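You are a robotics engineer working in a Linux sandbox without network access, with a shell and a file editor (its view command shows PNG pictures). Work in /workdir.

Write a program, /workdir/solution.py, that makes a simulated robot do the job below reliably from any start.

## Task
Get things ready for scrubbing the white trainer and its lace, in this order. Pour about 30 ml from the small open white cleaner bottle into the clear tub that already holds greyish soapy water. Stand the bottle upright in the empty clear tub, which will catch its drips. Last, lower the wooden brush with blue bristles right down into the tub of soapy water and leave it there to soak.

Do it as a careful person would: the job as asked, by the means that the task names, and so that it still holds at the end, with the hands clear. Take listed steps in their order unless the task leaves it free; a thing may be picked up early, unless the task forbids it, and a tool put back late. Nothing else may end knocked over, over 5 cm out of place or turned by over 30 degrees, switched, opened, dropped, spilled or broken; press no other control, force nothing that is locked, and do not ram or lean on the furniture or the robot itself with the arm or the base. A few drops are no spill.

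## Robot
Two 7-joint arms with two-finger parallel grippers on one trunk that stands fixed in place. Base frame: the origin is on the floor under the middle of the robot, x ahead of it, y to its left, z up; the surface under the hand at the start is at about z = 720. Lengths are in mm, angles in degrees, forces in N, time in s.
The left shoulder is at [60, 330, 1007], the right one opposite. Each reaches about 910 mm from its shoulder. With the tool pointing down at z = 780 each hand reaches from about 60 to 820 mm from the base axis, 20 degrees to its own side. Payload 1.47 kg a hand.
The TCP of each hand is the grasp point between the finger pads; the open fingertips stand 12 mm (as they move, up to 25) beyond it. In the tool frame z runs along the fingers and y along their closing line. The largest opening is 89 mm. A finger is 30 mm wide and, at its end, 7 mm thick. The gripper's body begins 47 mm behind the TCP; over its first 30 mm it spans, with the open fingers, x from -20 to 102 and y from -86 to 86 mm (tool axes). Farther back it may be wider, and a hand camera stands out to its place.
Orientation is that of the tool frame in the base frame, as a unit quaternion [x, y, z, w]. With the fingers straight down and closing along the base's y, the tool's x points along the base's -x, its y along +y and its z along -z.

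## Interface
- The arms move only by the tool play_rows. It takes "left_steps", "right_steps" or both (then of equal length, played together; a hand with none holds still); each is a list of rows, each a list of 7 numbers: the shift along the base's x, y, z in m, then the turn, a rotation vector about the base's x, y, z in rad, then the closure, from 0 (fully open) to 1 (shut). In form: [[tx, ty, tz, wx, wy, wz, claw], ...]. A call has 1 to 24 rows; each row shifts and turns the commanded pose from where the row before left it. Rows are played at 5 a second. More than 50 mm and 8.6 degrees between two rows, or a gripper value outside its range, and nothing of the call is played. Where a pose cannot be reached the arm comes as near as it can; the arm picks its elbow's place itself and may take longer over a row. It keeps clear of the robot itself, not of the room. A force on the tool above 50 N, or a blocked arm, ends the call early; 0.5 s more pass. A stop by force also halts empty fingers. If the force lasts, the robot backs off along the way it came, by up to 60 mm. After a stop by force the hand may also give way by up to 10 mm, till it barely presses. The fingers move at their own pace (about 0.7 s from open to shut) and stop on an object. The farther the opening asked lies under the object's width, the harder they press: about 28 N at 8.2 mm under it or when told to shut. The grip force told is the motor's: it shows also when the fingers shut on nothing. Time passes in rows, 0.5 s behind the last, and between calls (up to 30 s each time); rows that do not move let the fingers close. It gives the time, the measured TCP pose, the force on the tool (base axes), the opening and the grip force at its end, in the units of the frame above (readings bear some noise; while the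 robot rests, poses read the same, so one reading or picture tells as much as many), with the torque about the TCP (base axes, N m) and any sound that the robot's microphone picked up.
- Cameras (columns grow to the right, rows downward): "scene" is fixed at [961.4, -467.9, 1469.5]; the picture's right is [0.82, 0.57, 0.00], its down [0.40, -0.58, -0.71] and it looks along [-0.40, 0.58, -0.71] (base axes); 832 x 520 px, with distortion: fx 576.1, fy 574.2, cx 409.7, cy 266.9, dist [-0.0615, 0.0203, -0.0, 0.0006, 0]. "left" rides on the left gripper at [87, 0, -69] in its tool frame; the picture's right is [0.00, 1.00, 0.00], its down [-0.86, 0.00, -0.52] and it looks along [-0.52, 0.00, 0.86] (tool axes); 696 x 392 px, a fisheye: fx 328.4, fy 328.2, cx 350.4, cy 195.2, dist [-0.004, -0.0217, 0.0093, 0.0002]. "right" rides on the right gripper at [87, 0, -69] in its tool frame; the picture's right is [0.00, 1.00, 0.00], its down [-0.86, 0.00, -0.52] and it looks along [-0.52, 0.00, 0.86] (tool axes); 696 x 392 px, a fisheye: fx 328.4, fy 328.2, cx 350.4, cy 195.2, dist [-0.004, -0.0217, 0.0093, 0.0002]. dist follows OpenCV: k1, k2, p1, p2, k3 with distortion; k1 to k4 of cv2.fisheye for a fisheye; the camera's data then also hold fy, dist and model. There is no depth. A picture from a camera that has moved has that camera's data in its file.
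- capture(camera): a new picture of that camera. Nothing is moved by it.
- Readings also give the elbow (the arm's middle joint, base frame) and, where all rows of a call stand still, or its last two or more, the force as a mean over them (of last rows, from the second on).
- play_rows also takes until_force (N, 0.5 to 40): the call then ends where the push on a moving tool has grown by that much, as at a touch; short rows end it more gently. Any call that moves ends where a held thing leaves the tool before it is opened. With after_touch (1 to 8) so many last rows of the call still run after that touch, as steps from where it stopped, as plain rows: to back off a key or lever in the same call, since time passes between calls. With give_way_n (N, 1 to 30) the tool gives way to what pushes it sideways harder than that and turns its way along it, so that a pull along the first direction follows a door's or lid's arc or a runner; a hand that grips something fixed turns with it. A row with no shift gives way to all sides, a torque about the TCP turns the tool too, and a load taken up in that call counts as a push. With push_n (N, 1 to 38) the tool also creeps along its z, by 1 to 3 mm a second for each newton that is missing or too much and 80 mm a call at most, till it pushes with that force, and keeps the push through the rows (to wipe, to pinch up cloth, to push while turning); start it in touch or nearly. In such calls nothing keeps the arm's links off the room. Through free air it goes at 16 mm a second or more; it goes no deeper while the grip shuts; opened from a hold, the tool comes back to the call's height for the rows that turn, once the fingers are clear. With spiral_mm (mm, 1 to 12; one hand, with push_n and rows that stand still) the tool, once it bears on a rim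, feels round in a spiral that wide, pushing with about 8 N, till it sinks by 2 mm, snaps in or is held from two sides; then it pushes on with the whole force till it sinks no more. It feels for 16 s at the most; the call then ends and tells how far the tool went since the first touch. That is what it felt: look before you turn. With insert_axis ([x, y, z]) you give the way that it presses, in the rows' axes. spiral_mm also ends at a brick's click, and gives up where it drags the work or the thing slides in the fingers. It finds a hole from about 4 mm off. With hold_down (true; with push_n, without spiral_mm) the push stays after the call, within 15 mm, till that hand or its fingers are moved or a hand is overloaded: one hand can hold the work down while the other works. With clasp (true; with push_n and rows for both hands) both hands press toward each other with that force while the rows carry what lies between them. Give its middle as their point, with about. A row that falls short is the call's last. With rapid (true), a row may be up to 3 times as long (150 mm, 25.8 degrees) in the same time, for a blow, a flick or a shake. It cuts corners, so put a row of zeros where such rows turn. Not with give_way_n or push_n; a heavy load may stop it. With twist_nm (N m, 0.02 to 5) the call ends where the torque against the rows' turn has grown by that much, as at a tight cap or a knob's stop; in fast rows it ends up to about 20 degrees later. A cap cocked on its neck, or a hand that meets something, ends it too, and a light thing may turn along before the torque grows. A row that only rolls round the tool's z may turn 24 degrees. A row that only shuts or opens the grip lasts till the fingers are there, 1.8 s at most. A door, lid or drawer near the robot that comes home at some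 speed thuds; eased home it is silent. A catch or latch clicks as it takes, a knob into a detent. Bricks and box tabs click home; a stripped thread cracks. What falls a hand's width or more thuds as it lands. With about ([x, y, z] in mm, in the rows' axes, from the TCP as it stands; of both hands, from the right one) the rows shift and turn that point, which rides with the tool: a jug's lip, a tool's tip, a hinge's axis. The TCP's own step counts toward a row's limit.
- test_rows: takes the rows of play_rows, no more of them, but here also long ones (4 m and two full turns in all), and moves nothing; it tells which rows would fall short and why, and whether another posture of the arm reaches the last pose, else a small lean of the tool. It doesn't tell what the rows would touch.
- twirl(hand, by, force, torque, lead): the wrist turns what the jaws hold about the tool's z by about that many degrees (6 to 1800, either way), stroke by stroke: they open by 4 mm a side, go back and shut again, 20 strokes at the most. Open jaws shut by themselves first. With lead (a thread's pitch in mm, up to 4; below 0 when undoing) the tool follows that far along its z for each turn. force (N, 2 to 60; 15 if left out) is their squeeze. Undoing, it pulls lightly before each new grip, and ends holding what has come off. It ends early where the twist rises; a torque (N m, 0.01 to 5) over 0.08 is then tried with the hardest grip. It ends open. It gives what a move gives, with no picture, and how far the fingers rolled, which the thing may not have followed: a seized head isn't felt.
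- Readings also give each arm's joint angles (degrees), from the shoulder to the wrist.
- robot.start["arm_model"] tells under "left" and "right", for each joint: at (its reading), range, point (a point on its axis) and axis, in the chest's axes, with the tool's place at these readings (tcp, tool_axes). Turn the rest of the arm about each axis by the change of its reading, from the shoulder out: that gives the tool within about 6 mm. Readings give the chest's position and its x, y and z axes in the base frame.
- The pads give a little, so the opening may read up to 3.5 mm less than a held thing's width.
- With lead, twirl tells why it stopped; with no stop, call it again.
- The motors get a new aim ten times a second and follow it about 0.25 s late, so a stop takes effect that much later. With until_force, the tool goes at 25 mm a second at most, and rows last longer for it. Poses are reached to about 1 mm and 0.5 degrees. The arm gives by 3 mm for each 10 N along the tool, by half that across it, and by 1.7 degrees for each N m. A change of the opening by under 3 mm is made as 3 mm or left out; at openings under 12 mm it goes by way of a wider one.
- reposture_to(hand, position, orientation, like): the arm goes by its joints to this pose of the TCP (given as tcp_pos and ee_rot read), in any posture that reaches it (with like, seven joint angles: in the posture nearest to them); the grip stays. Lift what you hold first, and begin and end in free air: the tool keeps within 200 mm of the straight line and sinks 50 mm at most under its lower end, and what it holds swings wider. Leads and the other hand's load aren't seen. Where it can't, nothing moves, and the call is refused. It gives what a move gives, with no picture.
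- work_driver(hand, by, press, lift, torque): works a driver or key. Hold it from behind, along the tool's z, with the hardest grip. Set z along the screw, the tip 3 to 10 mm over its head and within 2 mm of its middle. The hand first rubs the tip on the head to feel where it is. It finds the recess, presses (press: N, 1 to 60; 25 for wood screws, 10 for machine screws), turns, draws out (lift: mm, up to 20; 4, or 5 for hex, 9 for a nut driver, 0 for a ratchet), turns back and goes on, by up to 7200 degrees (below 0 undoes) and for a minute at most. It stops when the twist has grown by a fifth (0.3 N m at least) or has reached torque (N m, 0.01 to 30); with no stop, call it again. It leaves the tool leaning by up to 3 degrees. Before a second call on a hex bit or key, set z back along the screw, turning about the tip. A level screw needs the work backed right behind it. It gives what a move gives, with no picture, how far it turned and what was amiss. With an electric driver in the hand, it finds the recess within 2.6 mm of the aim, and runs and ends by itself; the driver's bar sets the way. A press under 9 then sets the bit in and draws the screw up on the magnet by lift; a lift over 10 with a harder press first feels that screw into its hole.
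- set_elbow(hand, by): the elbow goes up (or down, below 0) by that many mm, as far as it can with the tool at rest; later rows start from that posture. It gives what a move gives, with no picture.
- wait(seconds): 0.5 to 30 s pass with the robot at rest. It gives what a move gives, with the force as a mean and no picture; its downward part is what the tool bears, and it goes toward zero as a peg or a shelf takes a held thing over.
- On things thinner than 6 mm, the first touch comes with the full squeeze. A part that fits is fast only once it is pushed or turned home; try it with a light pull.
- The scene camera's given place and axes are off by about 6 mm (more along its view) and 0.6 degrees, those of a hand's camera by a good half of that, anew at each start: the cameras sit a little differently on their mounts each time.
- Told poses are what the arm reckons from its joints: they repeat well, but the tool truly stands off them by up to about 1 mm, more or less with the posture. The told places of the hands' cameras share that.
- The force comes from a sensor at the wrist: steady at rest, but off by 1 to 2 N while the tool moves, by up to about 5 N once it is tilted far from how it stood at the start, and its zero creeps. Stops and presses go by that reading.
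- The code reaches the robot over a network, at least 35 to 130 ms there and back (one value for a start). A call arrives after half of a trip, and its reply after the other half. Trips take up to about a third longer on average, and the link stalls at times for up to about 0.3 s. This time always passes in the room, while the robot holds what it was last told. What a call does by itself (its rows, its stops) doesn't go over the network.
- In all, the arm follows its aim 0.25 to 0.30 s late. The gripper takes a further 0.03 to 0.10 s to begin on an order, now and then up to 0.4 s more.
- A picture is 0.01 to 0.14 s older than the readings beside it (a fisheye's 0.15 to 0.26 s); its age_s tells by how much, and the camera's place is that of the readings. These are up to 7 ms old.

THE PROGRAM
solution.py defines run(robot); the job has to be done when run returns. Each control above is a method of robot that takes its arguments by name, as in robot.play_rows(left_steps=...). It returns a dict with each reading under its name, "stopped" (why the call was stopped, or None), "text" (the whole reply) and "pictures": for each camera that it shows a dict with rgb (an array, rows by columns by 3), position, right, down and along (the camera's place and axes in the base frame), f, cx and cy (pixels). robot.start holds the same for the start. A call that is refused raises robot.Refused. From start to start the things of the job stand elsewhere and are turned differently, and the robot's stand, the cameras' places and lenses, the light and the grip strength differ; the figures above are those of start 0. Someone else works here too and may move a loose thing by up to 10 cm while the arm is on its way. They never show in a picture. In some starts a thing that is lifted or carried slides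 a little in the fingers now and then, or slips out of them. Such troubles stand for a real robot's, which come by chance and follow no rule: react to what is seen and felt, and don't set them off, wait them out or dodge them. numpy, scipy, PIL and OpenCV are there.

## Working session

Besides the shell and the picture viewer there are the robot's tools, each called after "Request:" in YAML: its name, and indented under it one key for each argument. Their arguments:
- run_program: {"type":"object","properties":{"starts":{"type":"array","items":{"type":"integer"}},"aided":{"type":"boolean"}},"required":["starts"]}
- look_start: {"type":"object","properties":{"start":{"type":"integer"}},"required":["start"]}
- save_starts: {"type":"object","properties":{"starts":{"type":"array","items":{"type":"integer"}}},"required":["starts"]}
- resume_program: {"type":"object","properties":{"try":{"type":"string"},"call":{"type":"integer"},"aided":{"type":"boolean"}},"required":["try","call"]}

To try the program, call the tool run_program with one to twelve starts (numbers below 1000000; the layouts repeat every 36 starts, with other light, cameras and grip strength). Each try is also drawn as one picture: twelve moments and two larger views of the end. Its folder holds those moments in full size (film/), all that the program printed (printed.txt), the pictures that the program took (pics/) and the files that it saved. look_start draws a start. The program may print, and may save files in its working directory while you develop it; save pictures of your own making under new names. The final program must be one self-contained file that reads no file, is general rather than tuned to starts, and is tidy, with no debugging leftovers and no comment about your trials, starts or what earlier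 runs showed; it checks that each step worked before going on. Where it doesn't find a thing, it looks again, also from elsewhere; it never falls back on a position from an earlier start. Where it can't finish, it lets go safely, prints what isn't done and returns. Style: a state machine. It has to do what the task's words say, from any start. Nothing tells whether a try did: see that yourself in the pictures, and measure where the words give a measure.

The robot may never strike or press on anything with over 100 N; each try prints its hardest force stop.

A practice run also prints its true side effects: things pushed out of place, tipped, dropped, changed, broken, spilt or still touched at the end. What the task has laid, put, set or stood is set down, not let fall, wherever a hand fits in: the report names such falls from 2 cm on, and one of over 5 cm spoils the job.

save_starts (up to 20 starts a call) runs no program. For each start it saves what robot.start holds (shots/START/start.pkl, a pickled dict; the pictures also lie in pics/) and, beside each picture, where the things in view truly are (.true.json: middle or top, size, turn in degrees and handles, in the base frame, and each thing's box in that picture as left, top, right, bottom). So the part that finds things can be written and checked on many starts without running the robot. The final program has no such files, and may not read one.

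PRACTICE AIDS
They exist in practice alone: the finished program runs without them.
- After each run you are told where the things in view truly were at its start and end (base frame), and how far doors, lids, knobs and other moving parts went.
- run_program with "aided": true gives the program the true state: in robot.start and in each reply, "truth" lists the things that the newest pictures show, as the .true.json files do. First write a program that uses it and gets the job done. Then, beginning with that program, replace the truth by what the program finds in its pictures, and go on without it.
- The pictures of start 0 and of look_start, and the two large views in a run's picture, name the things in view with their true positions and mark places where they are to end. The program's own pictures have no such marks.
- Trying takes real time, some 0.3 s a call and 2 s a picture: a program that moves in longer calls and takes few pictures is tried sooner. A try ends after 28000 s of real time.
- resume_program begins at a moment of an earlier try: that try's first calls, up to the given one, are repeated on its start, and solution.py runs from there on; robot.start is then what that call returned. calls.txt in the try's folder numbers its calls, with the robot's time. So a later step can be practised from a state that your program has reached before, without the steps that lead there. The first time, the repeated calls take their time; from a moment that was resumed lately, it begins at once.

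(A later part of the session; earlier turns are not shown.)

View /workdir/view/r070.png

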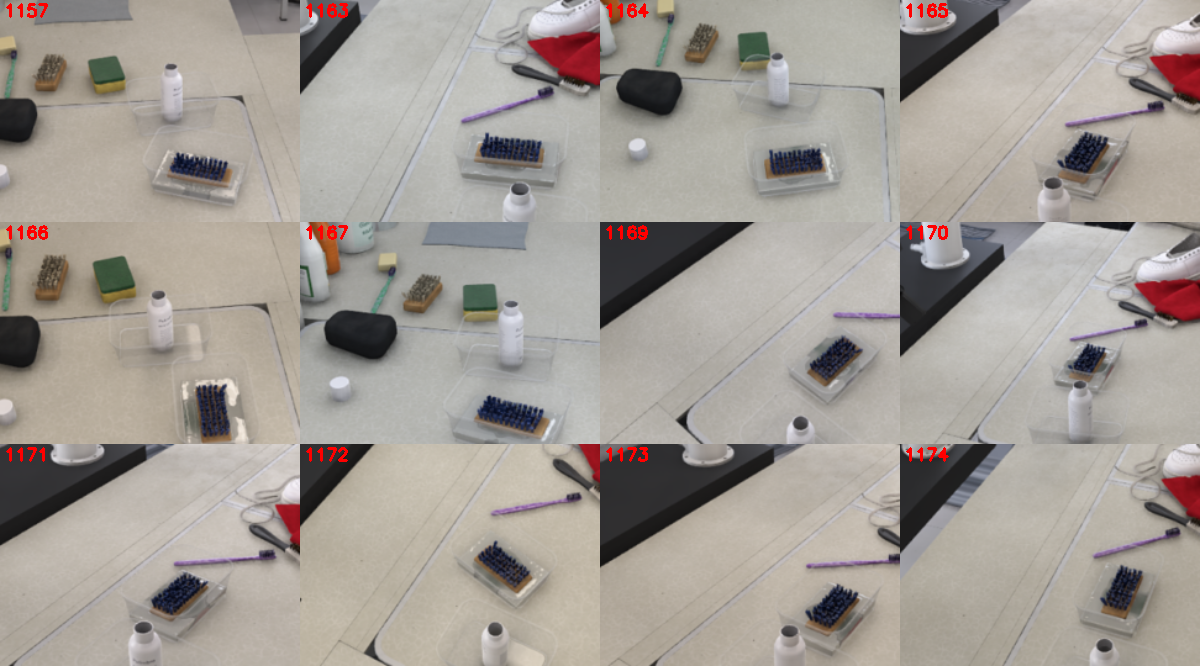

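Request:
run_program:
  starts: [1175,1176,1177,1178,1179,1180,1181,1182,1183,1184,1185,1186]

```text
start 1175: the program ran to its end; ended at 179 s after 109 calls; force stops 0; side effects: none; picture: runs/072_start1175/film.png
truly, at the start (base frame, mm): white cleaner bottle middle [858.0, 24.0, 777.0], turned 4.0 degrees; right plastic tub middle [580.0, 10.0, 751.0], turned 0.0 degrees; left plastic tub middle [678.0, -167.0, 751.0], turned -81.0 degrees; blue scrubbing brush middle [804.0, 205.0, 737.0], turned -159.0 degrees; sponge middle [730.0, -330.0, 736.0]; purple toothbrush middle [574.0, 161.0, 728.0], turned 40.0 degrees
truly, at the end (base frame, mm): white cleaner bottle middle [681.0, -164.0, 781.0], turned -2.0 degrees; right plastic tub middle [580.0, 10.0, 751.0], turned 0.0 degrees; left plastic tub middle [678.0, -167.0, 751.0], turned -81.0 degrees; blue scrubbing brush middle [585.0, 17.0, 741.0], turned 90.0 degrees; white shoelace middle [555.0, 429.0, 735.0]; unlaced white trainer middle [680.0, 486.0, 773.0], turned -138.0 degrees; black suede brush middle [630.0, 259.0, 730.0], turned -20.0 degrees; sponge middle [730.0, -330.0, 736.0]; purple toothbrush middle [574.0, 161.0, 728.0], turned 40.0 degrees; red cloth middle [739.0, 354.0, 733.0], its own corners [[571.0, 359.0, 743.0], [752.0, 344.0, 725.0], [831.0, 437.0, 723.0], [788.0, 363.0, 773.0]], 45% lying open
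truly, parts that move: spray bottle trigger turns from 0 (shut) to 20 (open) degrees: -0 at the start, -0 to -0 on the way, -0 at the end
Done: about 29 ml poured, the bottle stands in the empty tub, the brush soaks.

start 1176: the program ran to its end; ended at 177 s after 110 calls; force stops 0; side effects: none; picture: runs/072_start1176/film.png
truly, at the start (base frame, mm): white cleaner bottle middle [820.0, -9.0, 777.0], turned 110.0 degrees; right plastic tub middle [580.0, 60.0, 751.0], turned 0.0 degrees; left plastic tub middle [650.0, -110.0, 751.0], turned -90.0 degrees; blue scrubbing brush middle [761.0, 128.0, 737.0], turned 120.0 degrees; purple toothbrush middle [574.0, 212.0, 728.0], turned 40.0 degrees; black suede brush middle [630.0, 309.0, 730.0], turned -20.0 degrees; white shoelace middle [555.0, 480.0, 735.0]
truly, at the end (base frame, mm): white cleaner bottle middle [653.0, -106.0, 781.0], turned 106.0 degrees; right plastic tub middle [580.0, 60.0, 751.0], turned 0.0 degrees; left plastic tub middle [650.0, -110.0, 751.0], turned -90.0 degrees; blue scrubbing brush middle [579.0, 59.0, 741.0], turned 90.0 degrees; white shoelace middle [555.0, 480.0, 735.0]; black suede brush middle [630.0, 309.0, 730.0], turned -20.0 degrees; purple toothbrush middle [574.0, 212.0, 728.0], turned 40.0 degrees; unlaced white trainer middle [680.0, 536.0, 773.0], turned -138.0 degrees; red cloth middle [739.0, 404.0, 733.0], its own corners [[571.0, 409.0, 743.0], [752.0, 394.0, 725.0], [830.0, 487.0, 723.0], [788.0, 413.0, 773.0]], 45% lying open; sponge middle [730.0, -280.0, 736.0]
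truly, parts that move: spray bottle trigger turns from 0 (shut) to 20 (open) degrees: -0 at the start, -0 to -0 on the way, -0 at the end
Done: about 31 ml poured, the bottle stands in the empty tub, the brush soaks.

start 1177: the program ran to its end; ended at 172 s after 109 calls; force stops 0; side effects: blue scrubbing brush was let fall 2 cm into its place; picture: runs/072_start1177/film.png
truly, at the start (base frame, mm): white cleaner bottle middle [907.0, 178.0, 777.0], turned 87.0 degrees; right plastic tub middle [580.0, 10.0, 751.0], turned 0.0 degrees; left plastic tub middle [706.0, -175.0, 751.0], turned -6.0 degrees; blue scrubbing brush middle [810.0, 153.0, 737.0], turned 86.0 degrees; purple toothbrush middle [574.0, 161.0, 728.0], turned 40.0 degrees; black suede brush middle [630.0, 259.0, 730.0], turned -20.0 degrees; white shoelace middle [555.0, 429.0, 735.0]
truly, at the end (base frame, mm): white cleaner bottle middle [703.0, -177.0, 781.0], turned 62.0 degrees; right plastic tub middle [579.0, 11.0, 751.0], turned -1.0 degrees; left plastic tub middle [706.0, -175.0, 751.0], turned -6.0 degrees; blue scrubbing brush middle [579.0, 21.0, 741.0], turned 93.0 degrees; white shoelace middle [555.0, 429.0, 735.0]; unlaced white trainer middle [680.0, 486.0, 773.0], turned -138.0 degrees; black suede brush middle [630.0, 259.0, 730.0], turned -20.0 degrees; sponge middle [730.0, -330.0, 736.0]; purple toothbrush middle [574.0, 161.0, 728.0], turned 40.0 degrees; red cloth middle [739.0, 354.0, 733.0], its own corners [[571.0, 359.0, 743.0], [752.0, 344.0, 725.0], [831.0, 437.0, 723.0], [788.0, 363.0, 773.0]], 45% lying open
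truly, parts that move: spray bottle trigger turns from 0 (shut) to 20 (open) degrees: -0 at the start, -0 to -0 on the way, -0 at the end
Done: about 30 ml poured, the bottle stands in the empty tub, the brush soaks.

start 1178: the program ran to its end; ended at 182 s after 109 calls; force stops 0; side effects: none; picture: runs/072_start1178/film.png
truly, at the start (base frame, mm): white cleaner bottle middle [856.0, 130.0, 777.0], turned -16.0 degrees; right plastic tub middle [630.0, -40.0, 751.0], turned 0.0 degrees; left plastic tub middle [687.0, -228.0, 751.0], turned 109.0 degrees; blue scrubbing brush middle [775.0, 97.0, 737.0], turned 98.0 degrees; purple toothbrush middle [624.0, 111.0, 728.0], turned 40.0 degrees; white shoelace middle [605.0, 379.0, 735.0]; black suede brush middle [680.0, 209.0, 730.0], turned -20.0 degrees
truly, at the end (base frame, mm): white cleaner bottle middle [686.0, -222.0, 781.0], turned -43.0 degrees; right plastic tub middle [630.0, -40.0, 751.0], turned 0.0 degrees; left plastic tub middle [687.0, -228.0, 751.0], turned 109.0 degrees; blue scrubbing brush middle [632.0, -35.0, 741.0], turned 89.0 degrees; white shoelace middle [605.0, 379.0, 735.0]; unlaced white trainer middle [730.0, 436.0, 773.0], turned -138.0 degrees; black suede brush middle [680.0, 209.0, 730.0], turned -20.0 degrees; sponge middle [780.0, -380.0, 736.0]
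Done: about 30 ml poured, the bottle stands in the empty tub, the brush soaks.

start 1179: the program ran to its end; ended at 168 s after 112 calls; force stops 0; side effects: none; picture: runs/072_start1179/film.png
truly, at the start (base frame, mm): white cleaner bottle middle [819.0, 44.0, 777.0], turned -128.0 degrees; right plastic tub middle [593.0, -32.0, 751.0], turned 90.0 degrees; left plastic tub middle [656.0, -175.0, 751.0], turned -83.0 degrees; blue scrubbing brush middle [789.0, 149.0, 737.0], turned 76.0 degrees; purple toothbrush middle [574.0, 161.0, 728.0], turned 40.0 degrees; black suede brush middle [630.0, 259.0, 730.0], turned -20.0 degrees; white shoelace middle [555.0, 429.0, 735.0]
truly, at the end (base frame, mm): white cleaner bottle middle [656.0, -179.0, 781.0], turned -148.0 degrees; right plastic tub middle [593.0, -32.0, 751.0], turned 90.0 degrees; left plastic tub middle [656.0, -175.0, 751.0], turned -83.0 degrees; blue scrubbing brush middle [591.0, -37.0, 741.0], turned 0.0 degrees; white shoelace middle [555.0, 429.0, 735.0]; unlaced white trainer middle [680.0, 486.0, 773.0], turned -138.0 degrees; black suede brush middle [630.0, 259.0, 730.0], turned -20.0 degrees; sponge middle [730.0, -330.0, 736.0]; purple toothbrush middle [574.0, 161.0, 728.0], turned 40.0 degrees; red cloth middle [739.0, 354.0, 733.0], its own corners [[571.0, 359.0, 743.0], [752.0, 344.0, 725.0], [831.0, 437.0, 723.0], [788.0, 363.0, 773.0]], 45% lying open
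truly, parts that move: spray bottle trigger turns from 0 (shut) to 20 (open) degrees: -0 at the start, -0 to -0 on the way, -0 at the end
Done: about 30 ml poured, the bottle stands in the empty tub, the brush soaks.

start 1180: the program ran to its end; ended at 178 s after 109 calls; force stops 0; side effects: none; picture: runs/072_start1180/film.png
truly, at the start (base frame, mm): white cleaner bottle middle [723.0, 16.0, 777.0], turned 72.0 degrees; right plastic tub middle [580.0, 10.0, 751.0], turned 0.0 degrees; left plastic tub middle [627.0, -152.0, 751.0], turned 98.0 degrees; blue scrubbing brush middle [823.0, 188.0, 737.0], turned 133.0 degrees; purple toothbrush middle [574.0, 162.0, 728.0], turned 40.0 degrees; white shoelace middle [555.0, 430.0, 735.0]; black suede brush middle [630.0, 259.0, 730.0], turned -20.0 degrees
truly, at the end (base frame, mm): white cleaner bottle middle [628.0, -152.0, 781.0], turned 61.0 degrees; right plastic tub middle [580.0, 10.0, 751.0], turned 0.0 degrees; left plastic tub middle [627.0, -152.0, 751.0], turned 98.0 degrees; blue scrubbing brush middle [580.0, 8.0, 741.0], turned 89.0 degrees; white shoelace middle [555.0, 430.0, 735.0]; unlaced white trainer middle [680.0, 486.0, 773.0], turned -138.0 degrees; black suede brush middle [630.0, 259.0, 730.0], turned -20.0 degrees; sponge middle [730.0, -330.0, 736.0]; purple toothbrush middle [574.0, 162.0, 728.0], turned 40.0 degrees; red cloth middle [739.0, 354.0, 733.0], its own corners [[571.0, 359.0, 743.0], [752.0, 344.0, 725.0], [830.0, 437.0, 723.0], [788.0, 363.0, 773.0]], 45% lying open
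truly, parts that move: spray bottle trigger turns from 0 (shut) to 20 (open) degrees: -0 at the start, -0 to -0 on the way, -0 at the end
Done: about 30 ml poured, the bottle stands in the empty tub, the brush soaks.

start 1181: the program ran to its end; ended at 177 s after 109 calls; force stops 0; side effects: none; picture: runs/072_start1181/film.png
truly, at the start (base frame, mm): white cleaner bottle middle [755.0, -22.0, 777.0], turned 171.0 degrees; right plastic tub middle [605.0, -68.0, 751.0], turned -99.0 degrees; left plastic tub middle [650.0, -210.0, 751.0], turned -90.0 degrees; blue scrubbing brush middle [803.0, 126.0, 737.0], turned 135.0 degrees; purple toothbrush middle [574.0, 111.0, 728.0], turned 40.0 degrees; black suede brush middle [630.0, 209.0, 730.0], turned -20.0 degrees; white shoelace middle [555.0, 379.0, 735.0]
truly, at the end (base frame, mm): white cleaner bottle middle [651.0, -207.0, 781.0], turned 158.0 degrees; right plastic tub middle [605.0, -65.0, 751.0], turned -99.0 degrees; left plastic tub middle [650.0, -210.0, 751.0], turned -90.0 degrees; blue scrubbing brush middle [608.0, -61.0, 741.0], turned 170.0 degrees; white shoelace middle [555.0, 379.0, 735.0]; unlaced white trainer middle [680.0, 436.0, 773.0], turned -138.0 degrees; sponge middle [730.0, -380.0, 736.0]; black suede brush middle [630.0, 209.0, 730.0], turned -20.0 degrees; red cloth middle [739.0, 304.0, 733.0], its own corners [[571.0, 309.0, 743.0], [752.0, 294.0, 725.0], [830.0, 387.0, 723.0], [788.0, 313.0, 773.0]], 45% lying open; purple toothbrush middle [574.0, 111.0, 728.0], turned 40.0 degrees
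truly, parts that move: spray bottle trigger turns from 0 (shut) to 20 (open) degrees: -0 at the start, -0 to -0 on the way, -0 at the end
Done: about 31 ml poured, the bottle stands in the empty tub, the brush soaks.

start 1182: the program ran to its end; ended at 175 s after 109 calls; force stops 0; side effects: none; picture: runs/072_start1182/film.png
truly, at the start (base frame, mm): white cleaner bottle middle [750.0, -2.0, 777.0], turned -56.0 degrees; right plastic tub middle [570.0, 35.0, 751.0], turned -69.0 degrees; left plastic tub middle [606.0, -140.0, 751.0], turned 89.0 degrees; blue scrubbing brush middle [776.0, 190.0, 737.0], turned -124.0 degrees; purple toothbrush middle [574.0, 211.0, 728.0], turned 40.0 degrees; sponge middle [730.0, -280.0, 736.0]
truly, at the end (base frame, mm): white cleaner bottle middle [607.0, -144.0, 781.0], turned -61.0 degrees; right plastic tub middle [570.0, 35.0, 751.0], turned -68.0 degrees; left plastic tub middle [606.0, -140.0, 751.0], turned 89.0 degrees; blue scrubbing brush middle [572.0, 33.0, 741.0], turned -159.0 degrees; white shoelace middle [555.0, 479.0, 735.0]; black suede brush middle [630.0, 309.0, 730.0], turned -20.0 degrees; purple toothbrush middle [574.0, 211.0, 728.0], turned 40.0 degrees; unlaced white trainer middle [680.0, 536.0, 773.0], turned -138.0 degrees; red cloth middle [739.0, 404.0, 733.0], its own corners [[571.0, 409.0, 743.0], [752.0, 394.0, 725.0], [831.0, 487.0, 723.0], [788.0, 413.0, 773.0]], 45% lying open; sponge middle [730.0, -280.0, 736.0]
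truly, parts that move: spray bottle trigger turns from 0 (shut) to 20 (open) degrees: -0 at the start, -0 to -0 on the way, -0 at the end
Done: about 31 ml poured, the bottle stands in the empty tub, the brush soaks.

start 1183: the program ran to its end; ended at 170 s after 109 calls; force stops 0; side effects: none; picture: runs/072_start1183/film.png
truly, at the start (base frame, mm): white cleaner bottle middle [764.0, -158.0, 777.0], turned 12.0 degrees; right plastic tub middle [580.0, 10.0, 751.0], turned 0.0 degrees; left plastic tub middle [602.0, -171.0, 751.0], turned 3.0 degrees; blue scrubbing brush middle [800.0, 190.0, 737.0], turned 41.0 degrees; purple toothbrush middle [574.0, 161.0, 728.0], turned 40.0 degrees; black suede brush middle [630.0, 259.0, 730.0], turned -20.0 degrees; white shoelace middle [555.0, 429.0, 735.0]
truly, at the end (base frame, mm): white cleaner bottle middle [602.0, -173.0, 781.0], turned 15.0 degrees; right plastic tub middle [580.0, 10.0, 751.0], turned 0.0 degrees; left plastic tub middle [602.0, -171.0, 751.0], turned 3.0 degrees; blue scrubbing brush middle [579.0, 8.0, 741.0], turned -90.0 degrees; white shoelace middle [555.0, 429.0, 735.0]; unlaced white trainer middle [680.0, 486.0, 773.0], turned -138.0 degrees; black suede brush middle [630.0, 259.0, 730.0], turned -20.0 degrees; sponge middle [730.0, -330.0, 736.0]; purple toothbrush middle [574.0, 161.0, 728.0], turned 40.0 degrees; red cloth middle [739.0, 354.0, 733.0], its own corners [[571.0, 359.0, 743.0], [752.0, 344.0, 725.0], [831.0, 437.0, 723.0], [788.0, 363.0, 773.0]], 45% lying open
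truly, parts that move: spray bottle trigger turns from 0 (shut) to 20 (open) degrees: -0 at the start, -0 to -0 on the way, -0 at the end
Done: about 32 ml poured, the bottle stands in the empty tub, the brush soaks.

start 1184: the program ran to its end; ended at 173 s after 108 calls; force stops 0; side effects: none; picture: runs/072_start1184/film.png
truly, at the start (base frame, mm): white cleaner bottle middle [927.0, -175.0, 777.0], turned 63.0 degrees; right plastic tub middle [526.0, -233.0, 751.0], turned -89.0 degrees; left plastic tub middle [612.0, -367.0, 751.0], turned 86.0 degrees; blue scrubbing brush middle [733.0, -65.0, 737.0], turned -18.0 degrees; sponge middle [730.0, -530.0, 736.0]; purple toothbrush middle [574.0, -39.0, 728.0], turned 40.0 degrees; black suede brush middle [630.0, 59.0, 730.0], turned -20.0 degrees; white shoelace middle [555.0, 229.0, 735.0]
truly, at the end (base frame, mm): white cleaner bottle middle [611.0, -366.0, 781.0], turned 51.0 degrees; right plastic tub middle [527.0, -230.0, 751.0], turned -89.0 degrees; left plastic tub middle [612.0, -367.0, 751.0], turned 86.0 degrees; blue scrubbing brush middle [525.0, -224.0, 741.0], turned 0.0 degrees; lace loop middle [590.0, 617.0, 813.0]; lace end middle [607.0, 643.0, 814.0]; white shoelace middle [555.0, 229.0, 735.0]; lace loop middle [574.0, 669.0, 817.0]; unlaced white trainer middle [680.0, 286.0, 773.0], turned -138.0 degrees; laced white trainer middle [584.0, 640.0, 777.0], turned -2.0 degrees; sponge middle [730.0, -530.0, 736.0]
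truly, parts that move: spray bottle trigger turns from 0 (shut) to 20 (open) degrees: -0 at the start, -0 to -0 on the way, -0 at the end
Done: about 31 ml poured, the bottle stands in the empty tub, the brush soaks.

start 1185: the program ran to its end; ended at 269 s after 166 calls; force stops 0; side effects: none; picture: runs/072_start1185/film.png
truly, at the start (base frame, mm): white cleaner bottle middle [878.0, 72.0, 777.0], turned 165.0 degrees; right plastic tub middle [630.0, 10.0, 751.0], turned 0.0 degrees; left plastic tub middle [723.0, -178.0, 751.0], turned -76.0 degrees; blue scrubbing brush middle [770.0, 137.0, 737.0], turned -150.0 degrees
truly, at the end (base frame, mm): white cleaner bottle middle [725.0, -173.0, 781.0], turned 143.0 degrees; right plastic tub middle [630.0, 10.0, 751.0], turned 0.0 degrees; left plastic tub middle [723.0, -178.0, 751.0], turned -76.0 degrees; blue scrubbing brush middle [631.0, 16.0, 741.0], turned 90.0 degrees; white shoelace middle [605.0, 429.0, 735.0]; unlaced white trainer middle [730.0, 486.0, 773.0], turned -138.0 degrees; black suede brush middle [680.0, 259.0, 730.0], turned -20.0 degrees; purple toothbrush middle [624.0, 161.0, 728.0], turned 40.0 degrees; sponge middle [780.0, -330.0, 736.0]; red cloth middle [789.0, 354.0, 733.0], its own corners [[621.0, 359.0, 743.0], [802.0, 344.0, 725.0], [881.0, 437.0, 723.0], [838.0, 363.0, 773.0]], 45% lying open
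truly, parts that move: spray bottle trigger turns from 0 (shut) to 20 (open) degrees: -0 at the start, -0 to -0 on the way, -0 at the end
take_brush: the held thing has slipped
Done: about 29 ml poured, the bottle stands in the empty tub, the brush soaks.

start 1186: the program ran to its end; ended at 193 s after 120 calls; force stops 0; side effects: none; picture: runs/072_start1186/film.png
truly, at the start (base frame, mm): white cleaner bottle middle [866.0, 97.0, 777.0], turned 154.0 degrees; right plastic tub middle [599.0, 3.0, 751.0], turned -112.0 degrees; left plastic tub middle [650.0, -160.0, 751.0], turned -90.0 degrees; blue scrubbing brush middle [747.0, 137.0, 737.0], turned 82.0 degrees; purple toothbrush middle [574.0, 161.0, 728.0], turned 40.0 degrees
truly, at the end (base frame, mm): white cleaner bottle middle [646.0, -164.0, 781.0], turned 131.0 degrees; right plastic tub middle [598.0, 0.0, 751.0], turned -112.0 degrees; left plastic tub middle [650.0, -160.0, 751.0], turned -90.0 degrees; blue scrubbing brush middle [591.0, -2.0, 741.0], turned 158.0 degrees; white shoelace middle [555.0, 429.0, 735.0]; unlaced white trainer middle [680.0, 486.0, 773.0], turned -138.0 degrees; black suede brush middle [630.0, 259.0, 730.0], turned -20.0 degrees; sponge middle [730.0, -330.0, 736.0]; purple toothbrush middle [574.0, 161.0, 728.0], turned 40.0 degrees; red cloth middle [739.0, 354.0, 733.0], its own corners [[571.0, 359.0, 743.0], [752.0, 344.0, 725.0], [831.0, 437.0, 723.0], [788.0, 363.0, 773.0]], 45% lying open
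truly, parts that move: spray bottle trigger turns from 0 (shut) to 20 (open) degrees: -0 at the start, -0 to -0 on the way, -0 at the end
Done: about 30 ml poured, the bottle stands in the empty tub, the brush soaks.
```

```bash
cd /workdir; cmp solution.py dev/solution_v10.py && echo same; ls runs | tail -15; ls runs/072_start1177; tail -60 runs/072_start1177/printed.txt; tail -40 runs/072_start1177/calls.txt
```

```text
same
070_start1173
070_start1174
071_start1157
072_start1175
072_start1176
072_start1177
072_start1178
072_start1179
072_start1180
072_start1181
072_start1182
072_start1183
072_start1184
072_start1185
072_start1186
calls.txt
film
film.png
pics
printed.txt
solution.py
Done: about 30 ml poured, the bottle stands in the empty tub, the brush soaks.
70 118.2 s play_rows
71 119.7 s reposture_to
72 120.8 s wait
73 120.8 s capture
74 120.9 s capture
75 123.0 s play_rows
76 126.0 s play_rows
77 127.0 s wait
78 127.0 s capture
79 127.1 s capture
80 129.1 s play_rows
81 130.4 s play_rows
82 133.4 s play_rows
83 134.4 s wait
84 134.6 s capture
85 134.6 s capture
86 136.9 s play_rows
87 138.5 s play_rows
88 140.1 s play_rows
89 142.3 s play_rows
90 143.3 s wait
91 143.4 s capture
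92 143.4 s capture
93 145.6 s play_rows
94 146.6 s wait
95 146.7 s capture
96 146.7 s capture
97 152.1 s play_rows
98 154.1 s play_rows
99 155.8 s play_rows
100 157.9 s wait
101 159.9 s play_rows
102 162.9 s play_rows
103 163.9 s wait
104 164.0 s capture
105 164.1 s capture
106 166.7 s wait
107 168.7 s play_rows
108 170.1 s play_rows
109 172.4 s reposture_to
```

View /workdir/runs/072_start1177/film.png

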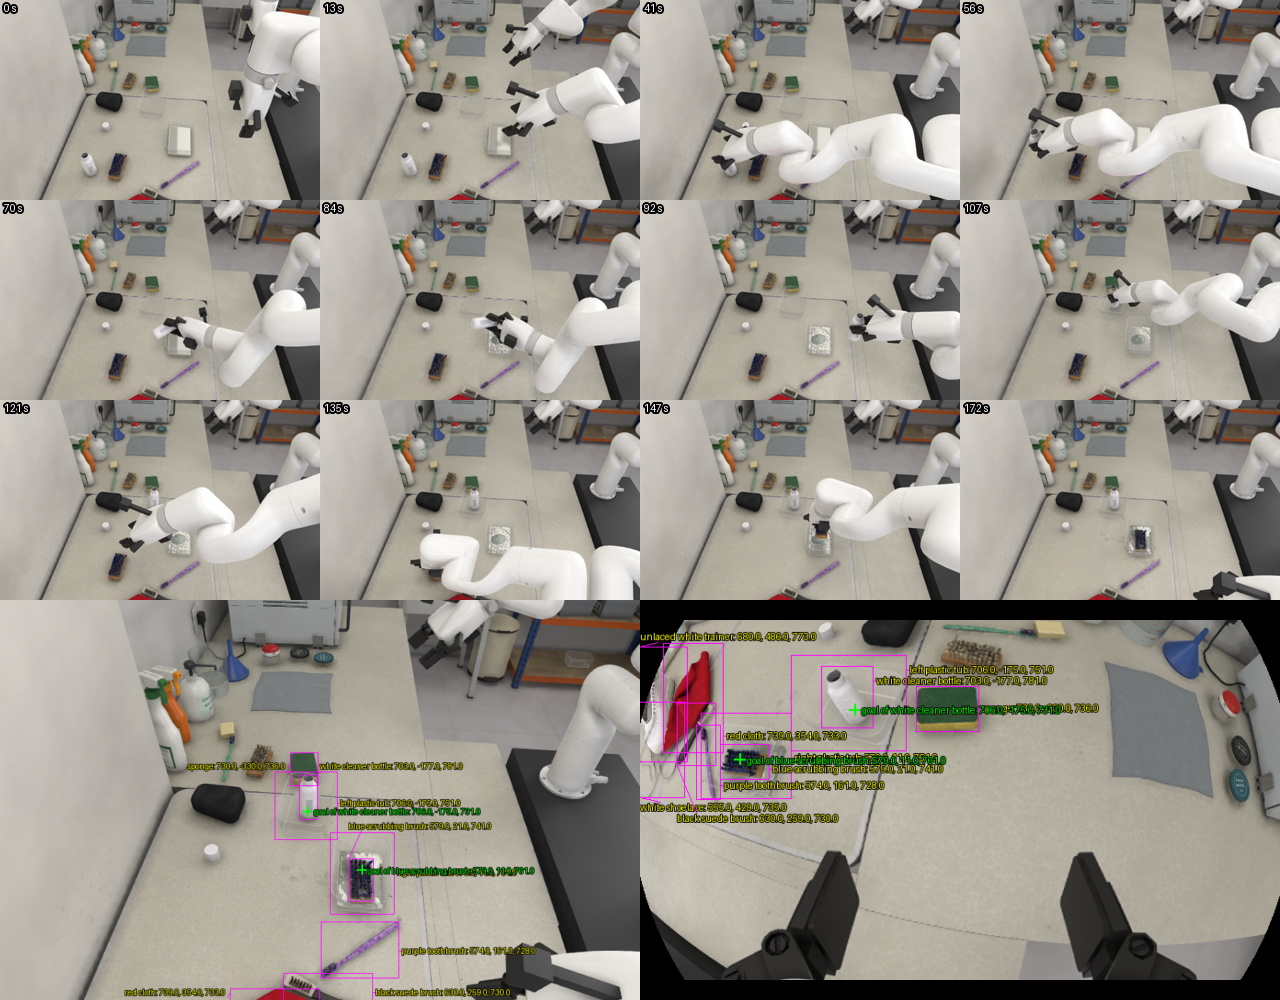

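```bash
cd /workdir; ls runs/072_start1177/pics | tail -30; ls runs/072_start1177/film; wc -l src/*.py; cat dev/x15.py; cat build.sh; grep -n "def \|^class " src/d_job.py
```

```text
072_scene.json
072_scene.png
080_left.json
080_left.png
081_scene.json
081_scene.png
085_left.json
085_left.png
086_scene.json
086_scene.png
090_left.json
090_left.png
091_scene.json
091_scene.png
097_left.json
097_left.png
098_scene.json
098_scene.png
105_left.json
105_left.png
106_scene.json
106_scene.png
109_left.json
109_left.png
110_scene.json
110_scene.png
119_left.json
119_left.png
120_scene.json
120_scene.png
00_0s.png
01_13s.png
02_41s.png
03_56s.png
04_70s.png
05_84s.png
06_92s.png
07_107s.png
08_121s.png
09_135s.png
10_147s.png
11_172s.png
  305 src/a_base.py
   73 src/b_view.py
  210 src/c0_things.py
  124 src/c_find.py
  591 src/d_job.py
 1303 total
import time
def run(robot):
    j=Job(robot);a=max(j.arms,key=lambda a:a.reading('grasp_force'));a.closure=1;n=a.name;a.held_width=a.opening
    def rep(t,pic=True):
        r=j.link.readings;print(t,r['t'],np.round(a.position,1),a.opening,r[n+'_contact_force'],r[n+'_ft_torque'],(r['stopped'] or '')[:20])
        if pic: robot.capture(camera=n)
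    rep('start',False)
    call=j.link.call
    def c(control,**k):
        s=call(control,**k);rep(control,False);return s
    j.link.call=c
    a.press_flat()
    j.link.call=call
    a.open_to(a.opening+8);rep('open')
    a.rise_to(TABLE+165,step=10);rep('up')
#!/bin/sh
# build.sh final | Aided | Dev | <file with extra hooks>
cd /workdir; cat src/a_base.py src/b_view.py src/c0_things.py src/c_find.py src/d_job.py > dev/prog.py
case $1 in
 final) cp dev/prog.py solution.py;;
 Aided|Dev) cat dev/prog.py dev/hooks.py > solution.py; echo "JOB=$1" >> solution.py;;
 *) cat dev/prog.py dev/hooks.py $1 > solution.py;;
esac
python -c "import ast;ast.parse(open('/workdir/solution.py').read())"
12:def plan_bottle_grip(arm, bottle, tubs, setback):
33:def plan_brush_grip(arm, brush, tubs, bottle, bumps):
44:    def cost(skew, roll, lean, offset, opening):
48:    def clearance(points):
70:class HeldBottle:
73:    def __init__(self, arm, mouth):
79:    def pitch(self):
84:    def tilt(self):
87:    def outline(self):
92:    def spheres(self):
96:    def follow(self, view):
115:    def gauge(self, view):
124:    def standing_pose(self, xy, base):
129:    def pouring_pose(self, xy, tilt):
145:def tilt_that_leaves(contents):
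149:def contents_left_by(tilt):
155:class Job:
163:    def __init__(self, robot):
177:    def run(self):
190:    def visit(self, state):
198:    def next_step(self):
203:    def report(self):
213:    def look(self, *cameras):
218:    def view(self, camera):
226:    def load_spheres(self):
234:    def look_here(self):
237:    def look_over(self, xy, short, height, pitch):
251:    def locate_bottle(self, views):
257:    def locate_brush(self, views):
263:    def locate_tub(self, views, tub, other):
270:    def wet_tub_stayed(self, views):
274:    def dry_tub_stayed(self, views):
278:    def gauge(self, view):
293:    def choose_arm(self, *places):
298:    def park(self, *arms):
305:    def bring_bottle_to(self, xy):
315:    def tilt_bottle(self, tilt, rate):
323:    def choose_brush_grip(self):
327:    def brush_spot(self):
333:        def clearance(spot):
344:    def brush_pose(self, place, base):
351:    def let_go(self, opening):
361:    def put_back(self):
383:    def survey(self):
408:    def take_bottle(self):
441:    def pour(self):
471:    def stand_bottle(self):
494:    def take_brush(self):
525:    def drag_brush(self):
543:    def fetch_brush(self):
554:    def soak_brush(self):
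578:    def recover(self):
583:    def withdraw(self):
590:def run(robot):
```

```bash
cd /workdir; cat src/d_job.py | sed -n 1,70p; sed -n 320,591p src/d_job.py
```

```text
# ---------------------------------------------------------------- grips

BrushGrip = namedtuple("BrushGrip", "position rotation lean offset opening")
TUB_LEAN = 21
# The tilts at which the bottle stops running, and the ml that it then still holds.
STOP_TILTS = np.array([76.0, 88.0, 92.8, 96.0, 100.0, 106.0])
STOP_CONTENTS = np.array([70.0, 41.5, 25.0, 16.3, 7.0, 0.0])


def plan_bottle_grip(arm, bottle, tubs, setback):
    """Pose of a side grip on the standing bottle that is within reach and clear of the tubs.

    The hand stays about setback mm short of the bottle's axis, so that its camera looks into the mouth aslant.
    """
    outline = gripper_outline(72)
    best_cost, best = np.inf, None
    for swing, pitch, short in itertools.product(range(-45, 46, 15), (35, 32, 30), range(0, 19, 2)):
        yaw = arm.yaw_to(bottle) + swing
        rotation = facing(yaw, pitch)
        position = at_height(bottle, TABLE + BOTTLE_GRIP_HEIGHT) - short * heading(yaw)
        clearance = min(tub_clearance(tub, position + outline @ rotation.T) for tub in tubs)
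        cost = (abs(swing) / 30 + (35 - pitch) / 5 + ((short + 2 * (35 - pitch) - setback) / 6) ** 2
                + max(0, 10 - clearance) ** 2 / 10)
        if cost < best_cost and arm.reaches(position, rotation):
            best_cost, best = cost, (position, rotation)
    if best is None:
        raise Trouble("the bottle is out of reach")
    return best


def plan_brush_grip(arm, brush, tubs, bottle, bumps):
    """A grip across the lying brush that is clear of the tubs and the bottle, or None.

    A far brush is reached by leaning the hand along it; one that lies crosswise also needs the fingers to come
    down askew, so that it turns into line as they shut. Grips that lean little enough to enter the tub come first.
    After bumps into something beside the brush, the fingers open less and try its two ends in turn.
    """
    yaw = arm.yaw_to(brush.xy)
    crosswise = fold(brush.yaw - yaw)
    sign = np.sign(crosswise)

    def cost(skew, roll, lean, offset, opening):
        return ((skew / 30) ** 2 + (roll / 9) ** 2 + (lean / 40) ** 2 + (offset / 15) ** 2 + 2.5 * (lean > TUB_LEAN)
                + (72 - opening) / 20)

    def clearance(points):
        above = np.maximum(points[:, 2] - TUB_FLOOR - BOTTLE_HEIGHT, 0)
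        beside = np.maximum(np.linalg.norm(points[:, :2] - bottle, axis=1) - BOTTLE_RADIUS, 0)
        return min(np.hypot(above, beside).min() - 12, *(tub_clearance(tub, points) for tub in tubs))

    offsets, openings = ([25 if bumps % 2 else -25], [58]) if bumps else ([0, 10, 20, -20], [72, 58])
    choices = sorted(itertools.product(range(0, 36, 5), range(0, 13, 3), range(0, 52, 3), offsets, openings),
                     key=lambda choice: cost(*choice))
    for least_clearance, (skew, roll, lean, offset, opening) in itertools.product((5, -6), choices):
        grip_yaw = yaw + crosswise - sign * skew
        rotation = turn(heading(grip_yaw), -sign * roll) @ facing(grip_yaw, 90 - lean)
        opening = min(FULL_OPENING, opening + skew)
        position = at_height(brush.xy, TABLE + 32) - offset * heading(yaw + crosswise) - 16 * rotation[:, 2] * (1, 1, 0)
        if not arm.reaches(position, rotation):
            continue
        outline = np.vstack([gripper_outline(width) for width in (44, opening)]) @ rotation.T
        position[2] = TABLE + 6 - outline[:, 2].min()
        if arm.reaches(position, rotation) and clearance(position + outline) > least_clearance:
            return BrushGrip(position, rotation, lean, offset, opening)
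    return None


class HeldBottle:
        self.arm.play(poses)
        self.arm.confirm(*poses[-1])

    def choose_brush_grip(self):
        bumps = sum(np.linalg.norm(xy - self.brush.xy) < 15 for xy in self.bumps)
        return plan_brush_grip(self.arm, self.brush, (self.wet_tub, self.dry_tub), self.bottle, bumps)

    def brush_spot(self):
        """A place close to the brush's own, about in line with the arm, within easy reach and clear of the tubs."""
        yaw = self.arm.yaw_to(self.brush.xy)
        nearer = self.brush.xy - max(0, self.arm.distance_to(self.brush.xy) - 775) * heading(yaw)[:2]
        spine = np.linspace(-BRUSH_HALF[0], BRUSH_HALF[0], 5)[:, None]

        def clearance(spot):
            position, rotation = self.brush_pose(spot, TABLE)
            hand = position + gripper_outline(70) @ rotation.T
            back = at_height(spot.xy, TABLE) + spine * heading(spot.yaw)
            return min(min(tub_clearance(tub, hand), tub_clearance(tub, back) - BRUSH_HALF[1], 10)
                       for tub in (self.wet_tub, self.dry_tub))

        choices = itertools.product(range(0, 91, 15), (0, 30, -30), (0, 90, -90))
        return max((Place(nearer + shift * heading(yaw + aside)[:2], yaw + swing) for shift, swing, aside in choices),
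                   key=clearance)

    def brush_pose(self, place, base):
        """Pose that holds the gripped brush level at a place."""
        grip = self.brush_grip
        rotation = facing(place.yaw, 90 - grip.lean)
        position = at_height(place.xy, base + grip.position[2] - TABLE)
        return position - grip.offset * heading(place.yaw) - 16 * rotation[:, 2] * (1, 1, 0), rotation

    def let_go(self, opening):
        """Open the fingers and rise. Shut ones rise first: their tips may stand in the bottle's mouth."""
        arm = self.arm
        self.held_bottle = self.brush_grip = None
        if arm.is_shut:
            arm.open_to(0.0)
            arm.rise_to(arm.position[2] + 40, step=10)
        arm.open_to(opening)
        arm.rise_to(TABLE + 165, step=10)

    def put_back(self):
        """Let the fingers come to rest, set what is still in them down where it was taken, and let go."""
        arm = self.arm
        self.link.call("wait", seconds=1)
        if arm.closure == 1 and not arm.is_shut:
            arm.held_width = None
            position, rotation = self.taken_from
            if self.held_bottle and self.held_bottle.tilt > 25:
                self.tilt_bottle(0, 4)
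            if np.linalg.norm(arm.position[:2] - position[:2]) > 25:
                arm.rise_to(self.CARRY_HEIGHT)
                arm.move(arm.within_reach(at_height(position, self.CARRY_HEIGHT), rotation), rotation)
            if self.held_bottle:
                # However badly it sits in the fingers, it has to come down upright.
                with contextlib.suppress(Trouble):
                    self.held_bottle.follow(self.look(arm.name)[0])
                rotation = facing(bearing(rotation[:, 2]), self.held_bottle.pitch)
            arm.lower_onto(position, rotation, np.inf)
        self.let_go(max(arm.opening, 58))

    # ---- states

    def survey(self):
        """Find the four things from both hands, each time from somewhat other places."""
        aside = (0, 70, -70)[(self.visits[self.survey] - 1) % 3]
        views = []
        for arm in self.arms:
            arm.rise_to(self.TRAVEL_HEIGHT)
        self.park(*self.arms)
        views += self.look("left", "right")
        self.scene_error = np.zeros(3)
        scene = self.view("scene")
        for ahead, middle, pitch in ((560, -60, 48), (650, 0, 26)):
            for arm in self.arms:
                arm.swing_to(np.array([ahead, middle + aside + arm.side * 175.0, 980.0]), facing(-arm.side * 16, pitch))
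            views += self.look("left", "right")
        tubs = find_tubs(views)
        if self.wet_tub:
            self.wet_tub, self.dry_tub = sorted(tubs, key=lambda tub: tub.xy @ (self.dry_tub.xy - self.wet_tub.xy))
        else:
            self.wet_tub, self.dry_tub = wet_then_dry(views, tubs)
        self.scene_error = camera_error(scene, tubs)
        self.bottle, self.brush = find_bottle(views, BENCH), find_brush(views, BENCH)
        self.locate_bottle(views)
        self.locate_brush(views)
        return self.next_step()

    def take_bottle(self):
        """Grip the bottle from the side and lift it."""
        self.choose_arm((self.bottle, 50), (self.wet_tub.xy, 0), (self.dry_tub.xy, 0))
        arm, tubs = self.arm, (self.wet_tub, self.dry_tub)
        setback = 7 if self.visits[self.take_bottle] % 2 else 11
        arm.open_to(72)
        self.locate_bottle(self.look_over(self.bottle, 70, self.TRAVEL_HEIGHT, 32))
        for _ in range(4):
            position, rotation = plan_bottle_grip(arm, self.bottle, tubs, setback)
            arm.rise_to(position[2] + 85)
            arm.move(position + 85 * UP, rotation)
            if self.locate_bottle(self.look_here()) > 12:
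                continue
            position, rotation = plan_bottle_grip(arm, self.bottle, tubs, setback)
            arm.move(position + 70 * UP, rotation)
            if arm.move(position, rotation, step=5, touch=6):
                raise Trouble("the hand met something beside the bottle")
            arm.confirm(position, rotation, 10)
            views = self.look_here()
            mouth = find_mouth(views[0], at_height(self.bottle, TABLE + BOTTLE_HEIGHT), UP)
            if mouth is not None and np.linalg.norm(mouth[:2] - self.bottle) < 10:
                break
            self.locate_bottle(views)
        else:
            raise Trouble("the bottle does not stay put")
        self.taken_from = arm.position, arm.rotation
        arm.shut_on(34, 44)
        self.held_bottle = HeldBottle(arm, mouth)
        self.gauge(self.look(arm.name)[0])
        arm.rise_to(self.CARRY_HEIGHT, step=12)
        self.gauge(self.look(arm.name)[0])
        return self.stand_bottle if self.dosed else self.pour

    def pour(self):
        """Gauge the bottle; while the dose is short, tilt it just so far that the missing part runs out.

        A top-up goes beyond the dose's own tilt by a bounded step, so that one wrong reading cannot empty the bottle.
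        """
        bottle = self.held_bottle
        views, contents = self.bring_bottle_to(self.wet_tub.xy)
        if contents is None:
            raise Trouble("the cleaner's level is not seen")
        full = np.median(self.full_readings)
        self.poured = full - contents
        held_back = contents - contents_left_by(self.last_tilt) if self.last_tilt else 0.0
        tilt = tilt_that_leaves(full - DOSE_ML - min(held_back, 7))
        if self.poured > DOSE_ML - 4 or contents < 3 or tilt < self.last_tilt + 0.5:
            self.dosed = True
            return self.stand_bottle
        if not self.wet_tub_stayed(views):
            return self.pour
        self.arm.move(*bottle.pouring_pose(self.wet_tub.xy, 0))
        self.tilt_bottle(tilt_that_leaves(contents) - 18, 4)
        views = self.look_here()
        slide = bottle.follow(views[0])
        off_middle = np.linalg.norm(self.locate_tub(views, self.wet_tub, self.dry_tub).xy - self.wet_tub.xy)
        if slide < 3 and off_middle < 18:
            self.tilt_bottle(tilt, 1.5)
            self.link.call("wait", seconds=6)
            self.last_tilt = tilt
        self.tilt_bottle(0, 4)
        return self.pour

    def stand_bottle(self):
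        """Set the bottle down in the middle of the empty tub and let go."""
        arm, bottle = self.arm, self.held_bottle
        views, _ = self.bring_bottle_to(self.dry_tub.xy)
        if not self.dry_tub_stayed(views):
            return self.stand_bottle
        hover = bottle.standing_pose(self.dry_tub.xy, TUB_RIM + 25)
        arm.move(*hover)
        arm.confirm(*hover)
        views = self.look_here()
        ready = bottle.follow(views[0]) < 3 and self.dry_tub_stayed(views)
        if not (ready and arm.lower_onto(*bottle.standing_pose(self.dry_tub.xy, TUB_FLOOR), 15)):
            arm.rise_to(self.CARRY_HEIGHT)
            return self.stand_bottle
        self.bottle = self.dry_tub.xy
        self.let_go(58)
        views = self.look_here()
        self.dry_tub_stayed(views)
        self.locate_bottle(views)
        if not self.bottle_stands:
            raise Trouble("the bottle does not stand in the empty tub")
        return self.next_step()

    def take_brush(self):
        """Grip the brush across its back and lift it."""
        self.choose_arm((self.brush.xy, 0), (self.wet_tub.xy, 0))
        arm = self.arm
        self.locate_brush(self.look_over(self.brush.xy, 70, self.TRAVEL_HEIGHT, 45))
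        for _ in range(4):
            grip = self.choose_brush_grip()
            if grip is None:
                return self.drag_brush
            arm.open_to(grip.opening)
            hover = arm.within_reach(grip.position + 85 * UP, grip.rotation)
            arm.move(hover, grip.rotation)
            if self.locate_brush(self.look_here()) > 14:
                continue
            grip = self.choose_brush_grip() or grip
            arm.open_to(grip.opening)
            arm.move(arm.within_reach(grip.position + 45 * UP, grip.rotation), grip.rotation, step=15)
            if arm.move(grip.position, grip.rotation, step=4, touch=6) and arm.position[2] > grip.position[2] + 6:
                self.bumps.append(self.brush.xy)
                raise Trouble("the hand met something beside the brush")
            arm.confirm(grip.position, grip.rotation, 10)
            if self.locate_brush(self.look_here()) < 12:
                break
            arm.rise_to(hover[2])
        else:
            raise Trouble("the brush does not stay put")
        self.taken_from, self.brush_grip = (arm.position, arm.rotation), grip
        arm.shut_on(30, 50)
        arm.rise_to(arm.position[2] + 50, step=10)
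        return self.soak_brush if grip.lean <= TUB_LEAN else self.fetch_brush

    def drag_brush(self):
        """Press the shut fingertips on a brush that lies too far off to grip, and draw it nearer."""
        arm = self.arm
        yaw = arm.yaw_to(self.brush.xy)
        rotation = facing(yaw, 35)
        fingertip = rotation @ (-15, 0, fingertip_reach(0))
        position = arm.within_reach(at_height(self.brush.xy, TABLE + BRUSH_HEIGHT) - fingertip, rotation)
        if outline_distance(self.brush, BRUSH_HALF, position + fingertip) > -4:
            raise Trouble("the brush is out of reach")
        arm.open_to(0.0)
        arm.move(arm.within_reach(position + 40 * UP, rotation), rotation)
        if arm.move(position - 16 * UP, rotation, step=3, touch=3):
            pull = -70 * heading(yaw)
            arm.move(arm.position + pull - 2 * UP, step=6)
            self.brush = Place(self.brush.xy + pull[:2], self.brush.yaw)
        arm.rise_to(TABLE + 130, step=15)
        return self.take_brush

    def fetch_brush(self):
        """Lay a far brush down nearer and in line with the arm, where it can be gripped more steeply."""
        arm, spot = self.arm, self.brush_spot()
        position, rotation = self.brush_pose(spot, TABLE)
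        arm.move(position + 45 * UP, rotation, step=15)
        if not arm.lower_onto(position, rotation, 30):
            raise Trouble("the brush does not come to rest on the table")
        self.brush = spot
        self.let_go(70)
        return self.take_brush

    def soak_brush(self):
        """Lower the brush to the floor of the soapy tub and let go."""
        arm = self.arm
        arm.rise_to(TABLE + 170)
        yaw = arm.yaw_to(self.wet_tub.xy)
        place = Place(self.wet_tub.xy, yaw + fold(self.wet_tub.yaw - yaw))
        for height in (TUB_RIM + 90, TUB_RIM + 25):
            hover = self.brush_pose(place, height)
            arm.move(*hover)
            arm.confirm(*hover)
            if not self.wet_tub_stayed(self.look_here()):
                return self.soak_brush
        if not arm.lower_onto(*self.brush_pose(place, TUB_FLOOR), 30):
            return self.soak_brush
        arm.press_flat()
        self.brush = place
        self.let_go(arm.opening + 8)
        views = self.look_here()
        self.wet_tub_stayed(views)
        self.locate_brush(views)
        if not self.brush_soaks:
            raise Trouble("the brush does not lie in the soapy tub")
        return self.next_step()

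    def recover(self):
        """Put back whatever is still in the fingers, and look at everything anew."""
        self.put_back()
        return self.survey

    def withdraw(self):
        """The last state, whether the job is done or given up: empty the hand and move both hands clear."""
        self.put_back()
        self.park(*self.arms)
        self.hands_clear = True


def run(robot):
    Job(robot).run()
```

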